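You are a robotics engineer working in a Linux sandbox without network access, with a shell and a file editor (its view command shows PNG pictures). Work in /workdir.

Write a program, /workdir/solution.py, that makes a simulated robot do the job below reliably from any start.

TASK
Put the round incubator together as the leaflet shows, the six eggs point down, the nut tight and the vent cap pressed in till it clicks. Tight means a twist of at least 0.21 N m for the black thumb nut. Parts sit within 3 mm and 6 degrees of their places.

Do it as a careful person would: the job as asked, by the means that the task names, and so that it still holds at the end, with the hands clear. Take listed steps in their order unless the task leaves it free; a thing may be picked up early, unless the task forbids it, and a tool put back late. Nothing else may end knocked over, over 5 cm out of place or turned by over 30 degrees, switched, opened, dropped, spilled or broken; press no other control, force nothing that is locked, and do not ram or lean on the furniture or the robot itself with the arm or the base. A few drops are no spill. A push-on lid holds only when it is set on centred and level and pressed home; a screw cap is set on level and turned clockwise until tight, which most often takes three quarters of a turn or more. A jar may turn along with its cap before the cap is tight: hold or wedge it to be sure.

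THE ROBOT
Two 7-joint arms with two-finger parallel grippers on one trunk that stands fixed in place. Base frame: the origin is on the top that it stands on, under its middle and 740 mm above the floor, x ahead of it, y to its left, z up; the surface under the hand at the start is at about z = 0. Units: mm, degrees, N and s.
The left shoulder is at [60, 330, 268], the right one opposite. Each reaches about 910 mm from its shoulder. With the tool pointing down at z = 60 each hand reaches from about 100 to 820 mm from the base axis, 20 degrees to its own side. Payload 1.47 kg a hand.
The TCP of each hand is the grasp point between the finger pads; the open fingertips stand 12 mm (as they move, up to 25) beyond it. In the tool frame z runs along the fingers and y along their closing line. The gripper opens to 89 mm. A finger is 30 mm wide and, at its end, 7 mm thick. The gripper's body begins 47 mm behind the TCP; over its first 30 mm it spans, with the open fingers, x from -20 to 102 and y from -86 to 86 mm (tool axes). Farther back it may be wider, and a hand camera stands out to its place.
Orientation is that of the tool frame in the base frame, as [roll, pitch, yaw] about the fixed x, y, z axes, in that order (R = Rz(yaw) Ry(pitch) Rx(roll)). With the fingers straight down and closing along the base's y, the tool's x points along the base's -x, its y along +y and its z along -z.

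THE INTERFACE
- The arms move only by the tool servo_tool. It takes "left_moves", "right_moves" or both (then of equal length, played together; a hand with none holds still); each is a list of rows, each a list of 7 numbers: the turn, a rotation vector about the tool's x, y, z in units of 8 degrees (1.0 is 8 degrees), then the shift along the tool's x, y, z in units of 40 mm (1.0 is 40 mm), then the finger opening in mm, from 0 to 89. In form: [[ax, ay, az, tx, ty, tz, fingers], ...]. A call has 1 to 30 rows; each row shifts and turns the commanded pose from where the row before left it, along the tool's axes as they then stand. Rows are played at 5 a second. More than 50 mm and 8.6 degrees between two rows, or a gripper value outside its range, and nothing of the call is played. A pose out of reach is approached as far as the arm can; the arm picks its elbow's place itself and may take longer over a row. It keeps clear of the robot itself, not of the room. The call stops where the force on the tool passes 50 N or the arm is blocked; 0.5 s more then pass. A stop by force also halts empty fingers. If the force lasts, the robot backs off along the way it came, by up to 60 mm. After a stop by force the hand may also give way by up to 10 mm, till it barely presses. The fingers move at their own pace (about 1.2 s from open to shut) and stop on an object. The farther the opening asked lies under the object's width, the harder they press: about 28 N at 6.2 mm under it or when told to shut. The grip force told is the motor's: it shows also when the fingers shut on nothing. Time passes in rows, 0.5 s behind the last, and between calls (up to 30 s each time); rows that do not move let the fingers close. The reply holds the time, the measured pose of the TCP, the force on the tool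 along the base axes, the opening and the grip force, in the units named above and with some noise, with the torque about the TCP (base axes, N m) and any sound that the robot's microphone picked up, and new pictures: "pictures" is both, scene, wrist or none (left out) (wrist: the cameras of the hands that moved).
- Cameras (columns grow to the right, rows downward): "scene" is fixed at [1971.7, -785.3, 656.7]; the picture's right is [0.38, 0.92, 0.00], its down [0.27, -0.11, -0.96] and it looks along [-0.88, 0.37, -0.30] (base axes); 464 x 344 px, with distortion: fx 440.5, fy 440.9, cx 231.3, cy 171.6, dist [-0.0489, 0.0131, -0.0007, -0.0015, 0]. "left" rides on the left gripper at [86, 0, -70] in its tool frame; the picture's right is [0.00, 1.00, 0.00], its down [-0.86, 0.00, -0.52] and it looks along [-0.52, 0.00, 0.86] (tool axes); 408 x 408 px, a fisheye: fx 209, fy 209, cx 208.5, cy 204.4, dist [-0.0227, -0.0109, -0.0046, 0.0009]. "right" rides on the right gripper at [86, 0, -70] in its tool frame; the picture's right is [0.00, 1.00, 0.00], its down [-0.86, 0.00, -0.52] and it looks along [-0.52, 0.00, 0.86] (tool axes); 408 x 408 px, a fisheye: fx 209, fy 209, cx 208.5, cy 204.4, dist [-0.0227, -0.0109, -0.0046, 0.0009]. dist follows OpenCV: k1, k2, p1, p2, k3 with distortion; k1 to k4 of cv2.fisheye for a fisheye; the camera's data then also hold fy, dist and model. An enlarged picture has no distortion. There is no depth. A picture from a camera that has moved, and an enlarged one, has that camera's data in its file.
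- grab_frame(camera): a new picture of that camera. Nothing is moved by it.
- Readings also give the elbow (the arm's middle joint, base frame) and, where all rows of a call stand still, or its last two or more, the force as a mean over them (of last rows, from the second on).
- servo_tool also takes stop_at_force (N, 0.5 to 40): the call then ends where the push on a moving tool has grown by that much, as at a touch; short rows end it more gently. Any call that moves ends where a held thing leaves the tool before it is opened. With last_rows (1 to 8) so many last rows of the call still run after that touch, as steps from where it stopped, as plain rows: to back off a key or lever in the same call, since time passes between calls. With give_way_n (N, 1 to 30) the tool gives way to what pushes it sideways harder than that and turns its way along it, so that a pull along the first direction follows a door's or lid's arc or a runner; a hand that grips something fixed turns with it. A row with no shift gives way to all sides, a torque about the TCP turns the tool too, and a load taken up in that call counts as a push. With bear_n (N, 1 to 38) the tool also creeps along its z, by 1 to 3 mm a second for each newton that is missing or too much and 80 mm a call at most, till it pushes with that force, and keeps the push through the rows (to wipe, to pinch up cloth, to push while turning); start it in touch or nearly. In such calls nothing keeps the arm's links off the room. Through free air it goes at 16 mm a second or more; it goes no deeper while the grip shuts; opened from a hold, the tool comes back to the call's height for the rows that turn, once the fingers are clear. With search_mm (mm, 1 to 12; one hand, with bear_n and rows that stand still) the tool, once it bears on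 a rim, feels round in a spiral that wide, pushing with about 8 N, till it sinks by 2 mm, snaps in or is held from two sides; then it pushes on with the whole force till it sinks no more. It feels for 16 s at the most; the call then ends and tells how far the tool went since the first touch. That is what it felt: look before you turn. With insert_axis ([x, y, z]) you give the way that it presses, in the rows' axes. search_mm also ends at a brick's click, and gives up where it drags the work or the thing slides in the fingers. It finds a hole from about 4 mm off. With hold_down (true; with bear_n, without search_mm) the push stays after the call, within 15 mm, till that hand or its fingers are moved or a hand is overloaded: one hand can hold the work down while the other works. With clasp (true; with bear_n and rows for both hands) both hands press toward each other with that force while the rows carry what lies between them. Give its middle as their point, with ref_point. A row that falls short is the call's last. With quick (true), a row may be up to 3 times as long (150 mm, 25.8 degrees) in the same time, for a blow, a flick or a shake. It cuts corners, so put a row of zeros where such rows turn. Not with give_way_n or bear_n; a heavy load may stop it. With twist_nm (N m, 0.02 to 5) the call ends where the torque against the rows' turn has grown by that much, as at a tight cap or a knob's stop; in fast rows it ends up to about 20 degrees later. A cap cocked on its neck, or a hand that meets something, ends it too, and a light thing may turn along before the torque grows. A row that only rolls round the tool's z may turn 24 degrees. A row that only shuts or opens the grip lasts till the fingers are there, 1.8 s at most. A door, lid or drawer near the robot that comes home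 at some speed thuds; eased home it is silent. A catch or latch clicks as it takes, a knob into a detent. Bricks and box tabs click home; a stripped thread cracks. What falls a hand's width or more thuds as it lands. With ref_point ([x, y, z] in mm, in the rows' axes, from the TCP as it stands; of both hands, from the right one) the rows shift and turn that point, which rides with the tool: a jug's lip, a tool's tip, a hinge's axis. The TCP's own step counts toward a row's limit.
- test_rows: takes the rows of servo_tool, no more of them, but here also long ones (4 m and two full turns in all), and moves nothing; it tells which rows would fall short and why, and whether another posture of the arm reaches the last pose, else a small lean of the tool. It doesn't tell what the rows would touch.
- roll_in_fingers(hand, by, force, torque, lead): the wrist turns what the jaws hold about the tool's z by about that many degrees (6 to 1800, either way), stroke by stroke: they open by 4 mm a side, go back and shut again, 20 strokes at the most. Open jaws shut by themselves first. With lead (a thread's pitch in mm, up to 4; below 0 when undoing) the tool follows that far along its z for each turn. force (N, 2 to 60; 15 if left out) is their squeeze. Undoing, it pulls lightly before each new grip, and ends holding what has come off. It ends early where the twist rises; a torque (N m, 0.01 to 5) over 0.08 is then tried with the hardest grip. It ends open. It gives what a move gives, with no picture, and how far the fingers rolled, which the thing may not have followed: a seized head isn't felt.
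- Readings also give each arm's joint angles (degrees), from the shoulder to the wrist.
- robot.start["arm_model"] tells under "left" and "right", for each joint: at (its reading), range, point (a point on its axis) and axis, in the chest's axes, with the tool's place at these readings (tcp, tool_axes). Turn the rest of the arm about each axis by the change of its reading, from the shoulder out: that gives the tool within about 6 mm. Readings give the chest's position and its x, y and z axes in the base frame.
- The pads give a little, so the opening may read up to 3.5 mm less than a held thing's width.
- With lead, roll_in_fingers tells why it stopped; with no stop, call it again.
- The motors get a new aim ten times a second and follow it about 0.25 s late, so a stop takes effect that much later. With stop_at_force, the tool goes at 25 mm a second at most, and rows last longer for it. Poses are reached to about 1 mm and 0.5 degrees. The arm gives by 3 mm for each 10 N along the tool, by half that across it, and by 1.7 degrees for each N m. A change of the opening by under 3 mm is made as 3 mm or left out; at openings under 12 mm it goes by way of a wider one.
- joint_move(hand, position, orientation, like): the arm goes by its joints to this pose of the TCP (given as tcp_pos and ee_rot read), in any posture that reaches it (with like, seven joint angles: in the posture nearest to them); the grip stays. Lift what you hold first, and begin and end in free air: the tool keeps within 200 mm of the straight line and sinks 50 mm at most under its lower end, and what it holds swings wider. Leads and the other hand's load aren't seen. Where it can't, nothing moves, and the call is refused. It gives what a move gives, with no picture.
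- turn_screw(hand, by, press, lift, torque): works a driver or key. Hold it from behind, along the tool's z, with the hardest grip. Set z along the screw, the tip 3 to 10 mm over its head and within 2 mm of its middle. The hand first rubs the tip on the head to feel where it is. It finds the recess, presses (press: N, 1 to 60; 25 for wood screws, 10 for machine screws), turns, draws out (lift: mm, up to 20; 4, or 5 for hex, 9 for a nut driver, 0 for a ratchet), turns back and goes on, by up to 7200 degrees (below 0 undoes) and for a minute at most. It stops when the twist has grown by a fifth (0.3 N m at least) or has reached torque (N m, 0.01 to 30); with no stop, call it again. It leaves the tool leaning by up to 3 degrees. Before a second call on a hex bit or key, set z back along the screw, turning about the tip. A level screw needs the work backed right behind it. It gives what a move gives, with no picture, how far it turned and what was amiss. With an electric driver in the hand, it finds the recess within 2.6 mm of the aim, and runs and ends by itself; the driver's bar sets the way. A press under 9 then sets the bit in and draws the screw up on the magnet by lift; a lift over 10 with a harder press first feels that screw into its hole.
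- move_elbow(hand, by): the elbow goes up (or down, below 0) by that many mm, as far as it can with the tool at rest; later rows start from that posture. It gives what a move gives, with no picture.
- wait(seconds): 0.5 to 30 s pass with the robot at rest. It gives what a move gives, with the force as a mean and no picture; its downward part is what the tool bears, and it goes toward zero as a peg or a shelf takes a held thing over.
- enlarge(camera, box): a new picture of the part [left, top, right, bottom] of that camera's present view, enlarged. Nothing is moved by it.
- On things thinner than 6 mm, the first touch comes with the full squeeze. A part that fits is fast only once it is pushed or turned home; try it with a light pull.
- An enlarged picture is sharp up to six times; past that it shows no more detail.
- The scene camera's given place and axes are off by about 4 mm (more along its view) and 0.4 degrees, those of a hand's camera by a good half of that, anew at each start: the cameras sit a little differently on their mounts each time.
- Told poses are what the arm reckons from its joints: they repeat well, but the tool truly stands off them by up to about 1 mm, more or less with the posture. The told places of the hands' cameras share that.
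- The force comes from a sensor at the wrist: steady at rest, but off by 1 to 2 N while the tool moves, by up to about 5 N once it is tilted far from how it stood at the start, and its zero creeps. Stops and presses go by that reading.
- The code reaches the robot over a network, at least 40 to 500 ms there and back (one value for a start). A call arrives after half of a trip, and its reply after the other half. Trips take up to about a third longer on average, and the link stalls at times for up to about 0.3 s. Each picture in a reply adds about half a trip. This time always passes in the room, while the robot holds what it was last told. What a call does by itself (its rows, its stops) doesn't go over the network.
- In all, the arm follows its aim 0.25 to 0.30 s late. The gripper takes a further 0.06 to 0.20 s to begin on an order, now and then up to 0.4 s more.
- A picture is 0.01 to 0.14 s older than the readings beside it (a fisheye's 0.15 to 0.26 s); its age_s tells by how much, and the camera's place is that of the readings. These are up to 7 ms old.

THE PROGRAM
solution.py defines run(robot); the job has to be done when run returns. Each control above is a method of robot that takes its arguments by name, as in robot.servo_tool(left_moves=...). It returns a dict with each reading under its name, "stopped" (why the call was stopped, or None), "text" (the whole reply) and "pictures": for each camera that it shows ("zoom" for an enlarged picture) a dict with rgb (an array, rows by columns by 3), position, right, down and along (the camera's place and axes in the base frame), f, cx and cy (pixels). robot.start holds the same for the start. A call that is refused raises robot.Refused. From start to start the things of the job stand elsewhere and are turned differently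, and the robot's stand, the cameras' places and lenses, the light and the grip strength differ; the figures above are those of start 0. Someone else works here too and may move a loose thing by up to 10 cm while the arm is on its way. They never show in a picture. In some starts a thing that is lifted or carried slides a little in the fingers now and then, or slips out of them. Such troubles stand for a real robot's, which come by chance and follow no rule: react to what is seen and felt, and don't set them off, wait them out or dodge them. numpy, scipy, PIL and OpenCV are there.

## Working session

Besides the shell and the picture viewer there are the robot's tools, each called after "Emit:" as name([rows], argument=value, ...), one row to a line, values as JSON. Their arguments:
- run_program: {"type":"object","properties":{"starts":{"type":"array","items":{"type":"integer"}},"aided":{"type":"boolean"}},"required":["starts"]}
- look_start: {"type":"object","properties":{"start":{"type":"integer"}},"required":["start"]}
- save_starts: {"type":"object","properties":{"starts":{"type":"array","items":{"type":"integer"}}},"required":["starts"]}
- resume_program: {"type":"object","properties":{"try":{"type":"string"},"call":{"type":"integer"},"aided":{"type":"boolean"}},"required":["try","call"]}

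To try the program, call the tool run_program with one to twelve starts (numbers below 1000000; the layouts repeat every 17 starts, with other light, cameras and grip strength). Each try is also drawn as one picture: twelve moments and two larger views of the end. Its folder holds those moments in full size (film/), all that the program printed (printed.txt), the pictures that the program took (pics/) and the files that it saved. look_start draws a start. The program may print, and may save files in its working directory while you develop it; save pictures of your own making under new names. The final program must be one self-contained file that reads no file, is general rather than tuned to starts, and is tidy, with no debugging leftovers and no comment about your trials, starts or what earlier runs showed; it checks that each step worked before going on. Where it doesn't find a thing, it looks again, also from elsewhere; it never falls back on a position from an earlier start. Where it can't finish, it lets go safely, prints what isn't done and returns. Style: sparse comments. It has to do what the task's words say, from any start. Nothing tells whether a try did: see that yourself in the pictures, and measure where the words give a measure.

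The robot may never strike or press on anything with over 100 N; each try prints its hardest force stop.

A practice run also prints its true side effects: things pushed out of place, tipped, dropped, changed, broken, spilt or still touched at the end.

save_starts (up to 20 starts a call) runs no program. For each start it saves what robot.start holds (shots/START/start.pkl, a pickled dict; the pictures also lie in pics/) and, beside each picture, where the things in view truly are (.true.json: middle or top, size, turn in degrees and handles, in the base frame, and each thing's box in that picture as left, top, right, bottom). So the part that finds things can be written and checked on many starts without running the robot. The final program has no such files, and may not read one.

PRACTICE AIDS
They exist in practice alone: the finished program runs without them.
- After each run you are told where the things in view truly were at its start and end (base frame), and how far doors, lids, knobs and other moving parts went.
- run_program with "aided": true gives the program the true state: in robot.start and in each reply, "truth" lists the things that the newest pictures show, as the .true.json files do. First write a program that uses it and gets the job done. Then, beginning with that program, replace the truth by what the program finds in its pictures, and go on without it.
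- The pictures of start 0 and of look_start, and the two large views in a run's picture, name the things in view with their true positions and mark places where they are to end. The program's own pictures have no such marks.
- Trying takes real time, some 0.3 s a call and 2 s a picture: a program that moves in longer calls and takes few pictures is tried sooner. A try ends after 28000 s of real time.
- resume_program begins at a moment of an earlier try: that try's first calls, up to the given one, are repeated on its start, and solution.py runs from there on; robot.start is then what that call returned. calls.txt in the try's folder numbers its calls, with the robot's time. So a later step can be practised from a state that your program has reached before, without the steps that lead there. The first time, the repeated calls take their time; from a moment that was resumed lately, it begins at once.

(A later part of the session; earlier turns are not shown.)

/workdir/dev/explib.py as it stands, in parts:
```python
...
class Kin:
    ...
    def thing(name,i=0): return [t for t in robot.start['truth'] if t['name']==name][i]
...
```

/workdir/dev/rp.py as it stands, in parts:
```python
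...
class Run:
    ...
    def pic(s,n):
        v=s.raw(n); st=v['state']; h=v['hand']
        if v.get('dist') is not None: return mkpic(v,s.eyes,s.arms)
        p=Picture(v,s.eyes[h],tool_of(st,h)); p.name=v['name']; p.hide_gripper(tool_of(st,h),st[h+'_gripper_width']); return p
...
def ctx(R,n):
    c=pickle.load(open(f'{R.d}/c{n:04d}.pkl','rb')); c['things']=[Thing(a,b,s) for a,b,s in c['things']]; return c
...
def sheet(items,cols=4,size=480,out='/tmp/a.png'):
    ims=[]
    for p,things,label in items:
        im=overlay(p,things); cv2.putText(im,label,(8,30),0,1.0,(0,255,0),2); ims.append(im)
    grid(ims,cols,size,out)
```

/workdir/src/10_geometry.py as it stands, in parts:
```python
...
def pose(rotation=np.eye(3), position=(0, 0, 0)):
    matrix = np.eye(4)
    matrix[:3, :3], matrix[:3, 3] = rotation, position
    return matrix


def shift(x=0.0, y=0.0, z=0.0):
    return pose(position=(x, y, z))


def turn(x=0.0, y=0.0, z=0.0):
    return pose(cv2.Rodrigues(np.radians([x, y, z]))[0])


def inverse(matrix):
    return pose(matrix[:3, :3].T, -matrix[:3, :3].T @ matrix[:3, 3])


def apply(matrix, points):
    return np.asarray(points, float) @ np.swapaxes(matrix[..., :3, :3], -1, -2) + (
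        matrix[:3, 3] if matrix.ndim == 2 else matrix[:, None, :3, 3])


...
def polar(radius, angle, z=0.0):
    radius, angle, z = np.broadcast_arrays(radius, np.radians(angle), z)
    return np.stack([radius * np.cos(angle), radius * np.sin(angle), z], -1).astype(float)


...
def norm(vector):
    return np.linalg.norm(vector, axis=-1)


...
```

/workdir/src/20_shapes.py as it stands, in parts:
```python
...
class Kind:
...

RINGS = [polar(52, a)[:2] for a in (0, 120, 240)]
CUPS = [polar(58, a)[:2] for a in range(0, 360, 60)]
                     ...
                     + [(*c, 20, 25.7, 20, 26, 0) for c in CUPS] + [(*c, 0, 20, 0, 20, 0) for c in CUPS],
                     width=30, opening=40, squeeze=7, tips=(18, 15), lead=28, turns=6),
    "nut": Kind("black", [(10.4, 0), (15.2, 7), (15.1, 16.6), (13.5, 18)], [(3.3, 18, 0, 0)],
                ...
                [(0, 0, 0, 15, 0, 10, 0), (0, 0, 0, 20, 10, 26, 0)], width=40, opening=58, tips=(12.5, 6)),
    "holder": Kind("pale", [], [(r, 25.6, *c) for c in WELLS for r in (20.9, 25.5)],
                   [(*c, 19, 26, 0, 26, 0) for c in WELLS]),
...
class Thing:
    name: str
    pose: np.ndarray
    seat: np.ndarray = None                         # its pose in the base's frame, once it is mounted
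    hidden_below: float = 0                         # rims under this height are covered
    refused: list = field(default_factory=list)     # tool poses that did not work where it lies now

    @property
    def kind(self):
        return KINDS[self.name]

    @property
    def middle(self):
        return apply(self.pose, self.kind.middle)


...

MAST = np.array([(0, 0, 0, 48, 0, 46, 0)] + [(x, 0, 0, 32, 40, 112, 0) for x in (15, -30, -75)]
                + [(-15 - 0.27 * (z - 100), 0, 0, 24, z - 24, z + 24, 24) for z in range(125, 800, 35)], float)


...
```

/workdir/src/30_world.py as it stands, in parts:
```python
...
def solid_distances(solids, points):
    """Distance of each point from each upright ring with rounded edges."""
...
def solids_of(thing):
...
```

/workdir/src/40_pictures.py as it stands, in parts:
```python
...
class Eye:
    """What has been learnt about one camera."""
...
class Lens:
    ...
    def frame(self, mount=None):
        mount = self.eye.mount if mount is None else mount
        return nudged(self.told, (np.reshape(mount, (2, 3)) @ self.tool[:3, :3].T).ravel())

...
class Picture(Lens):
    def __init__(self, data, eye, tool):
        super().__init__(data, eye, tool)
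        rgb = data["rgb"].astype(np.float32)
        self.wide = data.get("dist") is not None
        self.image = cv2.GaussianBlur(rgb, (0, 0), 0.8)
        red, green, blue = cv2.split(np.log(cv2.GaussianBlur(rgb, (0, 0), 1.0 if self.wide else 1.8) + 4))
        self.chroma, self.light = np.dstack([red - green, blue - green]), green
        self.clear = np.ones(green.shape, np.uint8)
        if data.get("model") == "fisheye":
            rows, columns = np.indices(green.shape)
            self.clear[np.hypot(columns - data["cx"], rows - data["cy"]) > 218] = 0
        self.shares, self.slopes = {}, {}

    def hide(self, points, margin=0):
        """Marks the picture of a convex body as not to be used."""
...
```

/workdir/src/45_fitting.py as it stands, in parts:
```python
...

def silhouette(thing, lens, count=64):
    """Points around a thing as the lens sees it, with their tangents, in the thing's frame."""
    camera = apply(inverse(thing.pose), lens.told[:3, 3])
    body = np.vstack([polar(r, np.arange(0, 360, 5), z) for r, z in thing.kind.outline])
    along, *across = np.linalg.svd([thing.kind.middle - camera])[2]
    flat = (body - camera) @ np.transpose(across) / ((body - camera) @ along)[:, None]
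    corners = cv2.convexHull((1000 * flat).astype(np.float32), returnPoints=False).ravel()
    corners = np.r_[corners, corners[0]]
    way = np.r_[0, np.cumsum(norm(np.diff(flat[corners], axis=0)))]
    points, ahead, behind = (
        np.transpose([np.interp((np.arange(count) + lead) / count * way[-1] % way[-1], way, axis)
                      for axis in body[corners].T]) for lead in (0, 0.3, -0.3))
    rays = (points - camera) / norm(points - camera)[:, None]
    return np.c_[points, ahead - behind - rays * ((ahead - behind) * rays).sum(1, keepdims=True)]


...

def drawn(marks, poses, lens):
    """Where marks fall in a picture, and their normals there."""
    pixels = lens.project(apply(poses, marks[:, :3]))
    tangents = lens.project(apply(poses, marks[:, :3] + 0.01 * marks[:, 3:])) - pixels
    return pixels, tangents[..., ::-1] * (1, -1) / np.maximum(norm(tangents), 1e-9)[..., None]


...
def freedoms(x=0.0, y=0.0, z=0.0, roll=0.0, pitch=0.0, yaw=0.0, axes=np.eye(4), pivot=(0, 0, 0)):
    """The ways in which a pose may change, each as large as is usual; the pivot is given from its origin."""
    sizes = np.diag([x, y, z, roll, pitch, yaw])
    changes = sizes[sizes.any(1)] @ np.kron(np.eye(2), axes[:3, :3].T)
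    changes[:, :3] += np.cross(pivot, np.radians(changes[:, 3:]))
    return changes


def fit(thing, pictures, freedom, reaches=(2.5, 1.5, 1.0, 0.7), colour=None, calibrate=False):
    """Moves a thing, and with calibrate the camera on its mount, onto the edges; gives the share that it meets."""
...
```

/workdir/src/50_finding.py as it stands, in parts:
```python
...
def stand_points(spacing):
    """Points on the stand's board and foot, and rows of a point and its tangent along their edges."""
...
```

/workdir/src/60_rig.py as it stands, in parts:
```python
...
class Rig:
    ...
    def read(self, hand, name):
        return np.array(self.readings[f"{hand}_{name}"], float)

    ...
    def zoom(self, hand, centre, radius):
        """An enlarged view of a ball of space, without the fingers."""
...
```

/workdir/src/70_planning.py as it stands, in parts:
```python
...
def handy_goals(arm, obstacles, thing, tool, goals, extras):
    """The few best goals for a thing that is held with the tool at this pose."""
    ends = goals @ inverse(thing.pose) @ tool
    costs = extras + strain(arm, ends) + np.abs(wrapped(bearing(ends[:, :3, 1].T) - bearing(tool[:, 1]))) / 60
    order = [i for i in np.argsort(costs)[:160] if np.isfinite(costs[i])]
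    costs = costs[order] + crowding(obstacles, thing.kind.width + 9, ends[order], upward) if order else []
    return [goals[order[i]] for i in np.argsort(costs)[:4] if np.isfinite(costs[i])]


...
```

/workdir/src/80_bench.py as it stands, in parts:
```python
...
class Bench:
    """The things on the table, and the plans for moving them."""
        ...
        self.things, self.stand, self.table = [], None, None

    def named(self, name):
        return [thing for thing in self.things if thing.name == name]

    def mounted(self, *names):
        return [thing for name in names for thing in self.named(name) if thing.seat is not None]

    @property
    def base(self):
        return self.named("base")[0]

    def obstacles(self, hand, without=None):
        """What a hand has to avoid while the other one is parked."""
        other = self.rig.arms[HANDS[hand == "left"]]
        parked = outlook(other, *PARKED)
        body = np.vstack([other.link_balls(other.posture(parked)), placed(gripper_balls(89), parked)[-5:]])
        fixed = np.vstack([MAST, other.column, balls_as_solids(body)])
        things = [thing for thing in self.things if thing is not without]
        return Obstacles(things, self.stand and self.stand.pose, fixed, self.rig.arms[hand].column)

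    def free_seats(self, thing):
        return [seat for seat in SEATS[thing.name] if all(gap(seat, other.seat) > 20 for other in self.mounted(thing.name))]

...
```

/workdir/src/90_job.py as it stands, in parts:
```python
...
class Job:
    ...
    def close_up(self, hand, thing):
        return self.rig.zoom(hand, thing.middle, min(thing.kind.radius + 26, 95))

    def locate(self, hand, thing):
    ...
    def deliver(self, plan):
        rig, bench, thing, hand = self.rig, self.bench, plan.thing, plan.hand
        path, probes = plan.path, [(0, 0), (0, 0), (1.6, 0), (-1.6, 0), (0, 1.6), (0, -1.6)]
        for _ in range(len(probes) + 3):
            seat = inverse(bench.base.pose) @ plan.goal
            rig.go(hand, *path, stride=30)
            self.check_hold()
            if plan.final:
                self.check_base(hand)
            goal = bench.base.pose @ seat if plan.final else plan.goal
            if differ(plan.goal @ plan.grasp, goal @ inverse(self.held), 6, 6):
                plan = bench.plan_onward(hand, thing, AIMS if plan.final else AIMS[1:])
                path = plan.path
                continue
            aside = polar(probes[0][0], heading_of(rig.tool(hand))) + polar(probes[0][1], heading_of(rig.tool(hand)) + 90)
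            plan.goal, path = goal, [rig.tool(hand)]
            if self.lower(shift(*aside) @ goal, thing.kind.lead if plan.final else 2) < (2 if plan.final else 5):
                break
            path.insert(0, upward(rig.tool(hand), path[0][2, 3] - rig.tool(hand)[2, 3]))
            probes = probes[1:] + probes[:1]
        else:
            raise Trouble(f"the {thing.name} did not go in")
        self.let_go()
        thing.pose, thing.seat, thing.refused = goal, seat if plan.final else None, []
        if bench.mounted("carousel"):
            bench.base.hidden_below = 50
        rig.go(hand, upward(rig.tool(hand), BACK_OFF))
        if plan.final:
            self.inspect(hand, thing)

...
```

View /tmp/a.png

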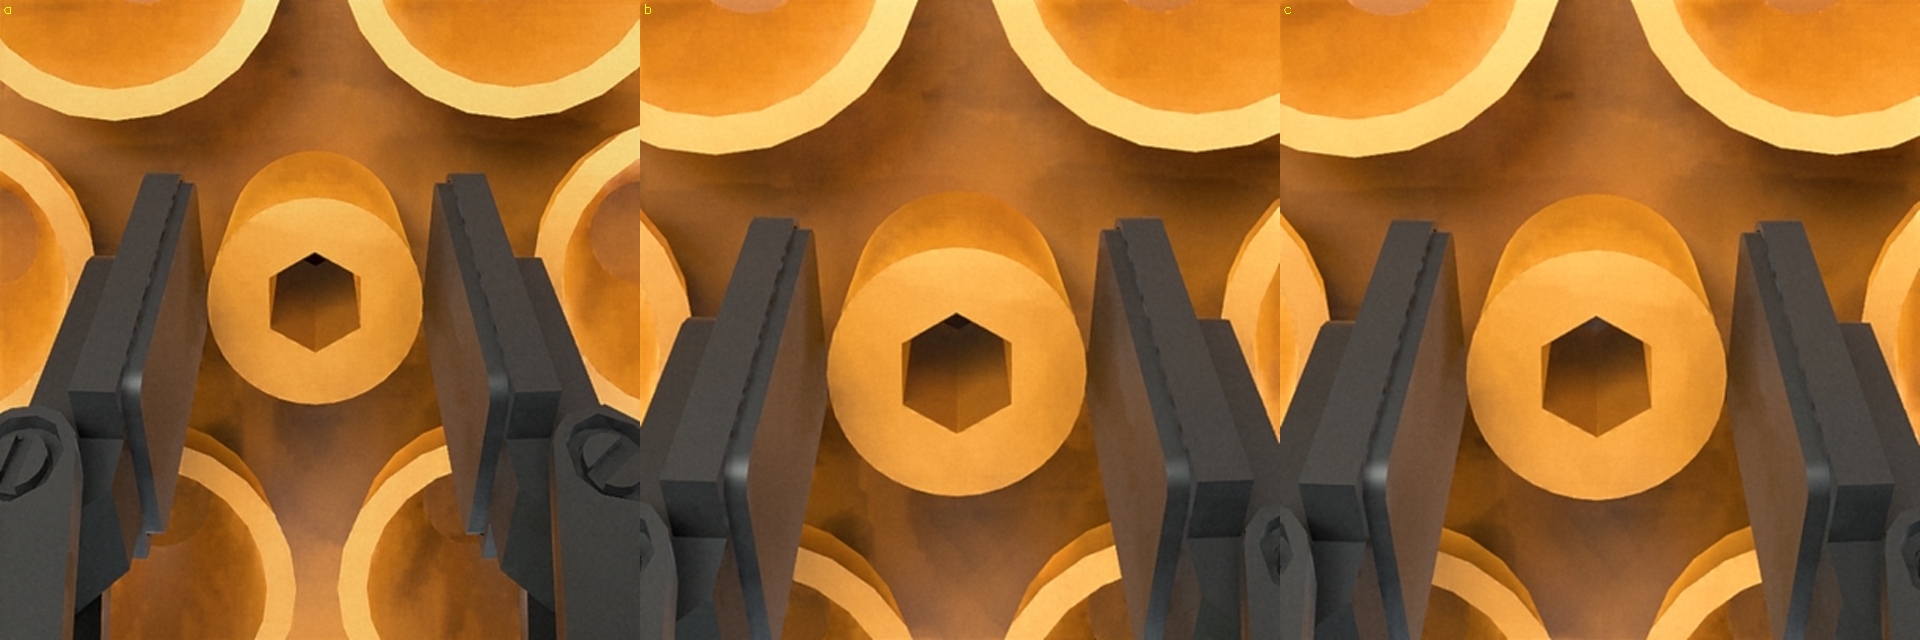

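```bash
cd /workdir && cat > dev/ed.py <<'EOF'
def sub(f,a,b,n=1):
    f='/workdir/'+f; s=open(f).read(); assert s.count(a)>=1,(f,a); open(f,'w').write(s.replace(a,b) if n==0 else s.replace(a,b,n))
def cut(f,a,b,new):
    f='/workdir/'+f; s=open(f).read(); i=s.index(a); j=s.index(b,i) if b else len(s); open(f,'w').write(s[:i]+new+s[j:])
EOF
cd dev && python - <<'EOF'
from ed import *
f='src/45_fitting.py'
cut(f,'def silhouette(','def drawn(','''def silhouette(kind, camera, count):
    """Points around a body as it is seen from the camera's place, with their tangents."""
    body = np.vstack([polar(r, FACETS, z) for r, z in kind.outline])
    along, *across = np.linalg.svd([kind.middle - camera])[2]
    flat = (body - camera) @ np.transpose(across) / ((body - camera) @ along)[:, None]
    corners = cv2.convexHull((1000 * flat).astype(np.float32), returnPoints=False).ravel()
    corners = np.r_[corners, corners[0]]
    way = np.r_[0, np.cumsum(norm(np.diff(flat[corners], axis=0)))]
    points, ahead, behind = (
        np.transpose([np.interp((np.arange(count) + lead) / count * way[-1] % way[-1], way, axis)
                      for axis in body[corners].T]) for lead in (0, 0.3, -0.3))
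    rays = (points - camera) / norm(points - camera)[:, None]
    return np.c_[points, ahead - behind - rays * ((ahead - behind) * rays).sum(1, keepdims=True)]


def marks_of(thing, picture):
    """The edges that a thing should show in a picture: rows of a point and its tangent, in the thing's frame."""
    if thing.name == "stand":
        return stand_points(15)[1]
    kind, camera = thing.kind, apply(inverse(thing.pose), picture.told[:3, 3])
    marks = [silhouette(kind, camera, 64 if kind.radius < 50 else 120)] if kind.outline else []
    for radius, z, x, y in kind.rims:
        count = 1 + int(radius / 18)
        for step in (np.arange(count) + 0.5) / count - 0.5 if z < camera[2] else ():
            tangents = polar(1, FACETS + 97.5)
            marks.append(np.c_[polar(0.9914 * radius, FACETS + 7.5, z) + 0.261 * radius * step * tangents + (x, y, 0), tangents])
    marks = np.vstack(marks)
    rays = (camera - marks[:, :3]) / norm(camera - marks[:, :3])[:, None]
    along = marks[:, None, :3] + rays[:, None] * np.cumsum(np.linspace(2.5, 7, 22))[:, None]
    seen = np.ones(len(marks), bool)
    if kind.turns:
        seen &= solid_distances(np.array(kind.solids), along).min((1, 2)) > -1
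    if len(picture.blockers):
        seen &= solid_distances(picture.blockers, apply(thing.pose, along)).min((1, 2)) > 0.5
    return marks[seen] if seen.any() else marks[:1]


''')
sub('src/40_pictures.py','''        self.shares, self.slopes = {}, {}
''','''        self.shares, self.slopes = {}, {}
        self.blockers = ()          # solids that may stand between the camera and what is looked for
''')
f='src/20_shapes.py'
sub(f,'''RINGS = [''','''FACETS = np.arange(0, 360, 15)      # round parts have 24 sides
RINGS = [''')
sub(f,'''    hidden_below: float = 0                         # rims under this height are covered
''','')
sub(f,'''width=30, opening=40, squeeze=7, tips=(18, 15)''','''width=30, opening=37.5, squeeze=7, tips=(18, 18)''')
sub(f,'''    @property
    def radius(self):
        return max((r for r, _ in self.outline), default=0)
''','''    @property
    def radius(self):
        return max((r for r, _ in self.outline), default=0)

    @property
    def release(self):
        return (self.width + self.opening) / 2
''')
sub(f,'''    "holder": Kind(''','''    "stud": Kind("pale", [(3, 84), (3, 91), (2.1, 92)], [(2.1, 92, 0, 0)], []),
    "holder": Kind(''')
sub(f,'''+ [(x, 0, 0, 32, 40, 112, 0) for x in (15, -30, -75)]
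''','''+ [(x, 0, 0, 32, 40, 112, 0) for x in (15, -30, -75)]
                + [(x, y, 0, 20, 85, 120, 0) for x in (30, 58) for y in (-14, 14)]
''')
sub('src/70_planning.py','thing.kind.width + 9','thing.kind.release')
f='src/80_bench.py'
sub(f,'''    def free_seats(''','''    def blockers(self, thing):
        """The opaque solids around a thing."""
        solids = np.vstack([MAST[:8]] + [solids_of(other)[-1 if other.name == "dome" else 0:]
                                         for other in self.things if other is not thing])
        return solids[norm(solids[:, :2] - thing.pose[:2, 3]) < solids[:, 3] + thing.kind.radius + 80]

    def free_seats(''')
f='src/90_job.py'
sub(f,'''        return self.rig.zoom(hand, thing.middle, min(thing.kind.radius + 26, 95))
''','''        picture = self.rig.zoom(hand, thing.middle, thing.kind.radius + 26)
        picture.blockers = self.bench.blockers(thing)
        return picture
''')
sub(f,'''        if bench.mounted("carousel"):
            bench.base.hidden_below = 50
''','')
EOF
cat > a6.py <<'EOF'
from rp import *
items=[]
def cpic(R,c):
    p=R.pic(c['n']); p.eye=Eye(c['mount'],p.eye.casts); t=min([x for x in c['things'] if x.name==c['name']],key=lambda x:norm(x.pose[:3,3]-c['pose'][:3,3]))
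    b=Bench(None); b.things=c['things']; t.pose=c['pose']; p.blockers=b.blockers(t); return p,t
if __name__=='__main__':
  for d,ns in (('020_start0',(101,139,192,200,215,224,246,283,311,320,430,437)),):
    R=Run(d)
    for n in ns:
        if n==101: p=R.pic(102); t=Thing('base',shift(369.2,-61.8)@turn(z=-90.3)); c=dict(name='base',why='cal')
        else: c=ctx(R,n); c['n']=n; p,t=cpic(R,c)
        m=fit(t,[p],freedoms(2,2,1,yaw=1),(3,2,1.5,1,.7))
        items.append((p,[t],f"{d[-1]} {n} {c['name']} {m:.2f}"))
  sheet(items,4,500)
EOF
python a6.py
```

```text
(no output)
```

View /tmp/a.png

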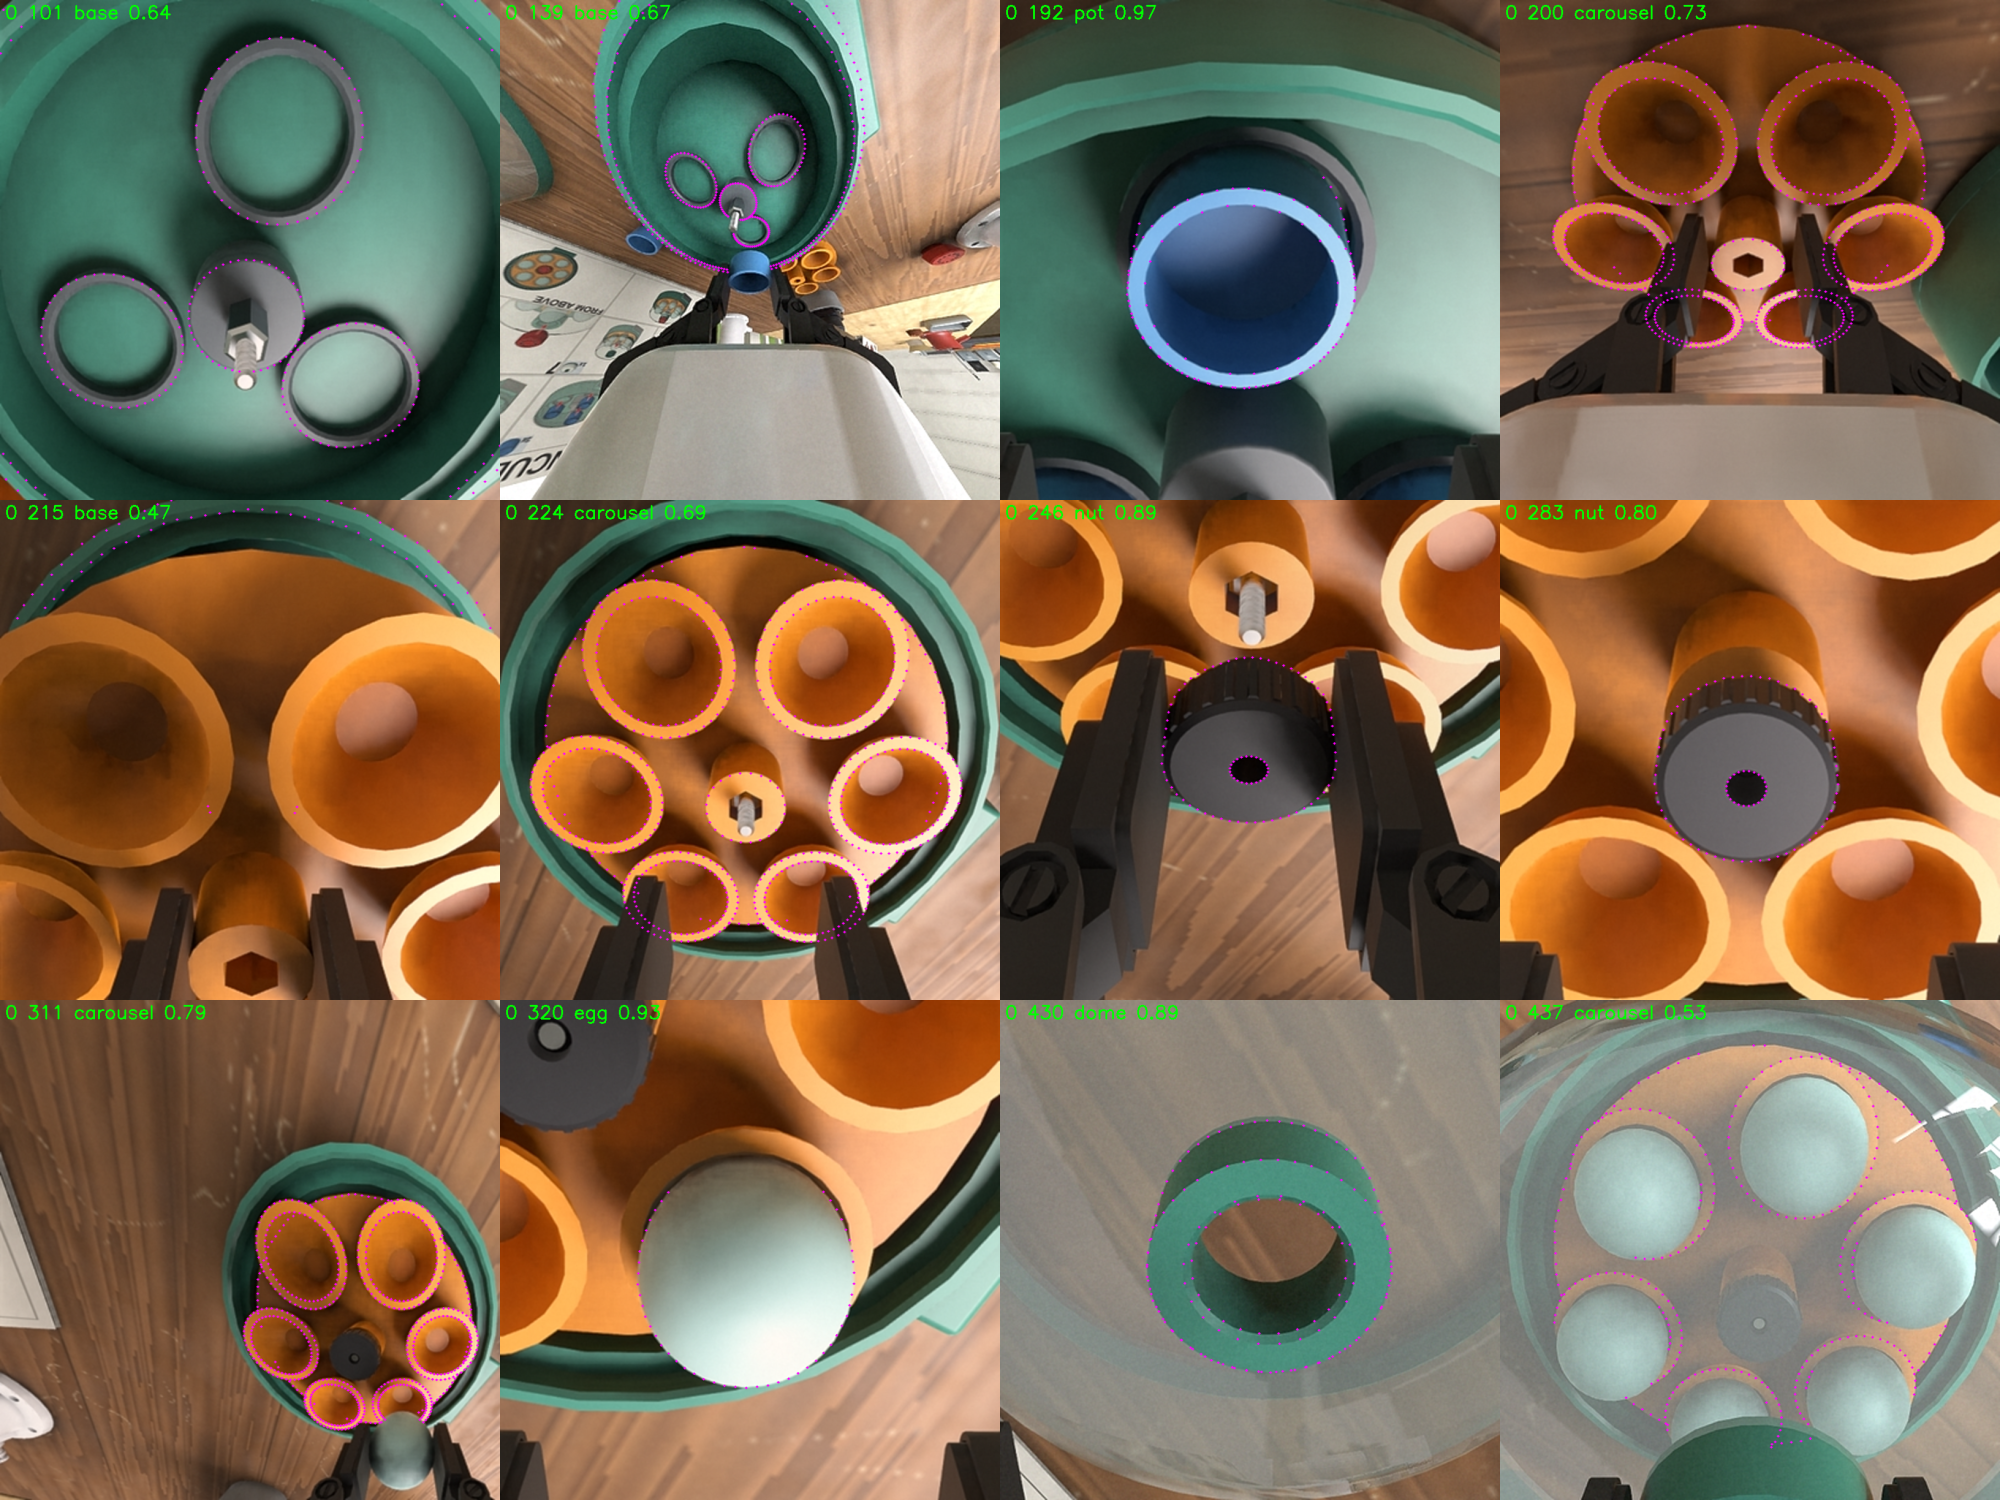

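```bash
cd /workdir; wc -l src/*.py; cat src/00* src/10_geometry.py src/20_shapes.py 2>/dev/null
```

```text
  106 src/10_geometry.py
  200 src/20_shapes.py
   77 src/30_world.py
  163 src/40_pictures.py
  117 src/45_fitting.py
  194 src/50_finding.py
  112 src/60_rig.py
  179 src/70_planning.py
  139 src/80_bench.py
  368 src/90_job.py
 1655 total
"""Puts the round incubator together: pots, carousel, thumb nut, eggs, dome and vent cap.

Poses are 4 x 4 matrices in the base frame; lengths are in mm and angles in degrees.
"""
from contextlib import suppress
from copy import copy
from dataclasses import dataclass, field
from itertools import product

import cv2
import numpy as np
from scipy.spatial.transform import Rotation

HANDS = ("left", "right")


class Trouble(Exception):
    """A step did not work out."""


# ---------------------------------------------------------------- geometry

def pose(rotation=np.eye(3), position=(0, 0, 0)):
    matrix = np.eye(4)
    matrix[:3, :3], matrix[:3, 3] = rotation, position
    return matrix


def shift(x=0.0, y=0.0, z=0.0):
    return pose(position=(x, y, z))


def turn(x=0.0, y=0.0, z=0.0):
    return pose(cv2.Rodrigues(np.radians([x, y, z]))[0])


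def inverse(matrix):
    return pose(matrix[:3, :3].T, -matrix[:3, :3].T @ matrix[:3, 3])


def apply(matrix, points):
    return np.asarray(points, float) @ np.swapaxes(matrix[..., :3, :3], -1, -2) + (
        matrix[:3, 3] if matrix.ndim == 2 else matrix[:, None, :3, 3])


def rotation_vector(matrix):
    return Rotation.from_matrix(matrix[:3, :3]).as_rotvec(degrees=True)


def nudged(matrix, change):
    """The pose shifted by change[:3] and turned about its own origin by change[3:], along the base axes."""
    return pose(turn(*change[3:6])[:3, :3] @ matrix[:3, :3], matrix[:3, 3] + change[:3])


def between(start, end, share):
    change = np.r_[end[:3, 3] - start[:3, 3], rotation_vector(end @ inverse(start))]
    return nudged(start, share * change)


def spaced(waypoints, stride, twirl=8.0):
    """The poses after the first along straight lines through the waypoints, at most so many mm and degrees apart."""
    path = []
    for start, end in zip(waypoints, waypoints[1:]):
        count = int(max(norm(end[:3, 3] - start[:3, 3]) / stride, norm(rotation_vector(inverse(start) @ end)) / twirl)) + 1
        path += [between(start, end, (i + 1) / count) for i in range(count)]
    return path


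def heading_of(tool):
    return bearing(-tool[:3, 1]) - 90


def pointing_down(heading, lean=0.0):
    """Tool orientation with the camera's side towards heading, leaning so that this side rises."""
    return turn(z=heading) @ turn(x=180) @ turn(y=lean)


def polar(radius, angle, z=0.0):
    radius, angle, z = np.broadcast_arrays(radius, np.radians(angle), z)
    return np.stack([radius * np.cos(angle), radius * np.sin(angle), z], -1).astype(float)


def bearing(vector):
    return np.degrees(np.arctan2(vector[1], vector[0]))


def wrapped(angle, period=360):
    return (angle + period / 2) % period - period / 2


def tilt_of(matrix):
    return np.degrees(np.arccos(np.clip(matrix[2, 2], -1, 1)))


def norm(vector):
    return np.linalg.norm(vector, axis=-1)


def differ(a, b, distance, angle):
    return norm(a[:3, 3] - b[:3, 3]) > distance or norm(rotation_vector(inverse(a) @ b)) > angle


def gap(a, b):
    """Horizontal distance between two poses."""
    return norm(a[:2, 3] - b[:2, 3])


# ---------------------------------------------------------------- the parts

@dataclass
class Kind:
    colour: str
    outline: list                   # (radius, height) of the coloured body of revolution
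    rims: list                      # (radius, height, x, y) of sharp circles that are seen from above
    solids: list                    # (x, y, inner radius, outer radius, bottom, top, rounding)
    width: float = 0                # where it is gripped
    opening: float = 0
    squeeze: float = 5
    tips: tuple = (0, 0)            # height of the fingertips on it in an upright and in a leaning grasp
    lead: float = 8                 # how far over its seat it meets its guide
    turns: int = 0                  # how many of its turns look alike; 0 for all

    @property
    def middle(self):
        heights = [z for _, z in self.outline] or [0]
        return np.array([0, 0, (min(heights) + max(heights)) / 2])

    @property
    def radius(self):
        return max((r for r, _ in self.outline), default=0)

    @property
    def release(self):
        return (self.width + self.opening) / 2


FACETS = np.arange(0, 360, 15)      # round parts have 24 sides
RINGS = [polar(52, a)[:2] for a in (0, 120, 240)]
CUPS = [polar(58, a)[:2] for a in range(0, 360, 60)]
WELLS = list(product((-66, 0, 66), (-33, 33)))
EGG = [(20.85 * np.sin(t) * (1 + 0.115 * np.cos(t)), max(0, 26.7 + 28.1 * np.cos(t)))
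       for t in np.linspace(0.05, 2.83, 19)]

KINDS = {
    "base": Kind("teal", [(99.4, 0), (99.4, 56)],
                 [(94.8, 54.5, 0, 0), (18.8, 41.5, 0, 0)] + [(25.9, 21.3, *c) for c in RINGS],
                 [(0, 0, 0, 100, 0, 14, 0), (0, 0, 89, 100, 0, 48, 0), (0, 0, 95, 100, 0, 56, 0),
                  (0, 0, 0, 19, 0, 42, 0), (0, 0, 0, 7, 0, 70, 0), (0, 0, 0, 3, 0, 92, 0)]
                 + [(*c, 22, 26, 0, 21.5, 0) for c in RINGS] + [(102, y, 0, 16, 0, 46, 0) for y in (-24, 0, 24)],
                 turns=3),
    "pot": Kind("blue", [(19.3, 0), (20.8, 1.6), (20.8, 25)], [(20.8, 25, 0, 0), (17.7, 25, 0, 0)],
                [(0, 0, 0, 21, 0, 25, 0)], width=42, opening=60, tips=(11, 4)),
    "carousel": Kind("orange", [(84.4, 0), (84.4, 4)],
                     [(14.9, 34, 0, 0)] + [(r, 25.6, *c) for c in CUPS for r in (20.9, 25.5)],
                     [(0, 0, 0, 85, 0, 4, 0), (0, 0, 0, 15, 0, 34, 0)]
                     + [(*c, 20, 25.7, 20, 26, 0) for c in CUPS] + [(*c, 0, 20, 0, 20, 0) for c in CUPS],
                     width=30, opening=37.5, squeeze=7, tips=(18, 18), lead=28, turns=6),
    "nut": Kind("black", [(10.4, 0), (15.2, 7), (15.1, 16.6), (13.5, 18)], [(3.3, 18, 0, 0)],
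                [(0, 0, 0, 15.6, 0, 18, 0)], width=30.4, opening=48, squeeze=6, tips=(5, 3), lead=10),
    "egg": Kind("egg", EGG, [], [(0, 0, 0, 21, 9, 55, 21), (0, 0, 0, 14, 0, 28, 14)],
                width=41.5, opening=60, squeeze=2.5, tips=(24, 17.2), lead=12),
    "dome": Kind("teal", [(23.8, 75), (23.8, 95)], [(23.8, 95, 0, 0), (16.75, 95, 0, 0), (15.3, 93.4, 0, 0)],
                 [(0, 0, 0, 94.5, 0, 48, 0), (0, 0, 0, 94.5, 5, 75, 35), (0, 0, 15.4, 24, 72, 95, 0)],
                 width=48, opening=66, squeeze=8, tips=(77.5, 77)),
    "cap": Kind("red", [(14.9, 0), (19.85, 10), (19.85, 24), (17.85, 26)], [(19.85, 24, 0, 0)],
                [(0, 0, 0, 15, 0, 10, 0), (0, 0, 0, 20, 10, 26, 0)], width=40, opening=58, tips=(12.5, 6)),
    "stud": Kind("pale", [(3, 84), (3, 91), (2.1, 92)], [(2.1, 92, 0, 0)], []),
    "holder": Kind("pale", [], [(r, 25.6, *c) for c in WELLS for r in (20.9, 25.5)],
                   [(*c, 19, 26, 0, 26, 0) for c in WELLS]),
}
SEATS = {
    "pot": [shift(*c, 14) for c in RINGS],
    "carousel": [shift(z=42) @ turn(z=30)],
    "nut": [shift(z=82)],
    "egg": [shift(*polar(58, angle, 46)) for angle in range(30, 360, 60)],
    "dome": [shift(z=48)],
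    "cap": [shift(z=135)],
}
COUNTS = {"base": 1, "carousel": 1, "dome": 1, "pot": 3, "cap": 1, "nut": 1, "egg": 6}

# The leaflet's stand, seen from the side as (y, z): the front edge, the board's top and the foot's rear edge.
STAND = np.array([(-96.5, 1.5), (53, 265), (96.5, 1.5)])
STAND_HALF_WIDTH = 210


@dataclass(eq=False)
class Thing:
    name: str
    pose: np.ndarray
    seat: np.ndarray = None                         # its pose in the base's frame, once it is mounted
    refused: list = field(default_factory=list)     # tool poses that did not work where it lies now

    @property
    def kind(self):
        return KINDS[self.name]

    @property
    def middle(self):
        return apply(self.pose, self.kind.middle)


# ---------------------------------------------------------------- the robot

def fingertip(opening):
    """How far the fingertips stand beyond the TCP."""
    return np.sqrt(55 ** 2 - (35.5 - (89 - opening) / 2) ** 2) - 30


def gripper_balls(opening):
    """Balls (x, y, z, radius) that fill the gripper, in the tool frame."""
    tip, half = fingertip(opening), opening / 2
    side = [(x, half + 3.5, tip - z, 3.5) for x in (-12, -4, 4, 12) for z in (3.5, 11, 20, 33)]
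    side += [(x, half + 8, tip - z, 5) for x in (-4, 4) for z in (16, 27)]
    side += [(0, half + 13, tip - 44, 14), (0, half + 26, tip - 61, 15), (0, half / 2 + 32, tip / 2 - 76, 16),
             (0, 24, -66, 21), (0, 20, -92, 28), (0, 12, -120, 35)]
    middle = [(0, 0, -66, 21), (-24, 0, -105, 24), (0, 0, -150, 44), (84, 0, -71, 22), (58, 0, -100, 12)]
    return np.array(side + [(x, -y, z, r) for x, y, z, r in side] + middle, float)


def carried_balls(thing, grasp):
    """Balls that fill a thing, in the frame of the tool that holds it at grasp."""
    balls = []
    for x, y, _, outer, bottom, top, rounding in thing.kind.solids:
        radius = max(rounding, min(outer, top - bottom, 12) / 2)
        ring = polar(outer - radius, np.arange(0, 360, max(12, 500 / outer) if outer > radius else 360))
        balls += [(*(p + (x, y, bottom + radius)), radius) for p in ring]
    balls = np.array(balls)
    return np.c_[apply(inverse(grasp), balls[:, :3]), balls[:, 3]]


MAST = np.array([(0, 0, 0, 48, 0, 46, 0)] + [(x, 0, 0, 32, 40, 112, 0) for x in (15, -30, -75)]
                + [(x, y, 0, 20, 85, 120, 0) for x in (30, 58) for y in (-14, 14)]
                + [(-15 - 0.27 * (z - 100), 0, 0, 24, z - 24, z + 24, 24) for z in range(125, 800, 35)], float)


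class Arm:
    """Kinematics of one arm."""

    def __init__(self, model, start):
        chest = pose(np.array(start["chest axes"]).T, start["chest position"])
        self.rest = np.array(model["at"], float)
        self.limits = np.array(model["range"], float)
        self.points = apply(chest, model["point"])
        self.axes = np.array(model["axis"]) @ chest[:3, :3].T
        self.axes /= norm(self.axes)[:, None]
        self.tool = chest @ pose(Rotation.from_matrix(np.array(model["tool_axes"]).T).as_matrix(), model["tcp"])
        self.shoulder = self.points[0]
        self.column = np.array([(*self.shoulder[:2], 0, 64, 0, 14, 0), (*self.shoulder[:2], 0, 50, 0, 200, 0),
                                (*self.shoulder[:2], 0, 75, 190, 340, 50)])

    def forward(self, joints):
        """The joints' points and axes, and the tool's pose."""
        rotation, offset = np.eye(3), np.zeros(3)
        points, axes = np.empty((7, 3)), np.empty((7, 3))
        for i, angle in enumerate(np.radians(joints - self.rest)):
            points[i], axes[i] = rotation @ self.points[i] + offset, rotation @ self.axes[i]
            rotation = rotation @ cv2.Rodrigues(self.axes[i] * angle)[0]
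            offset = points[i] - rotation @ self.points[i]
        return points, axes, pose(rotation, offset) @ self.tool

    def solve(self, target, joints, free=1.0, steps=12):
        """The nearest joint angles that reach the pose, or None."""
        for _ in range(steps):
            points, axes, tool = self.forward(joints)
            twist = cv2.Rodrigues(target[:3, :3] @ tool[:3, :3].T)[0].ravel()
            error = np.r_[target[:3, 3] - tool[:3, 3], 300 * twist]
            if norm(error) < 0.5:
                inside = (joints > self.limits[:, 0] + 8) & (joints < self.limits[:, 1] - 8)
                return joints if inside.all() and joints[3] > 12 else None
            jacobian = np.vstack([np.cross(axes, tool[:3, 3] - points).T, 300 * axes.T]) * free
            change = np.degrees(jacobian.T @ np.linalg.solve(jacobian @ jacobian.T + 25 * np.eye(6), error))
            joints = joints + change * min(1, 20 / np.abs(change).max())
        return None

    def posture(self, target, swivel=0.0):
        """Joint angles for the pose with the elbow up, swung aside by swivel."""
        wrist = apply(target, (0, 0, -247)) - self.shoulder
        if norm(wrist) > 730:
            return None
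        heading, sense = bearing(wrist), np.sign(self.axes[0, 2])
        roll = wrapped(heading - heading_of(target))
        guess = np.array([heading * sense - swivel, 20, swivel, 90, 0, 65, roll * sense])
        return self.solve(target, guess, np.array([1, 1, 0, 1, 1, 1, 1]), 30)

    def follow(self, joints, path):
        """The joint angles along a finely spaced path, or None."""
        passed = []
        for target in path:
            joints = self.solve(target, joints)
            if joints is None:
                return None
            passed.append(joints)
        return passed

    def link_balls(self, joints):
        """Balls that fill the links, from the wrist back to the shoulder."""
        points, axes, _ = self.forward(joints)
        shoulder, elbow, wrist, flange = points[[0, 3, 4, 6]]
        up = axes[4] * np.sign(axes[4] @ (elbow - wrist))
        back = axes[6] * np.sign(axes[6] @ (wrist - flange))
        balls = [(*(flange + back * d), 46) for d in (35, 85)] + [(*wrist, 60)]
        balls += [(*(wrist + up * d), 50) for d in (60, 120, 180, 240)] + [(*elbow, 90)]
        balls += [(*(points[2] + (shoulder - points[2]) * s), 65) for s in (0.1, 0.35, 0.6, 0.85)]
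        balls += [(*(shoulder + (points[2] - shoulder) * s + axes[1] * aside), 62) for s, aside in ((0.35, 60), (0, 75))]
        return np.array(balls)
```

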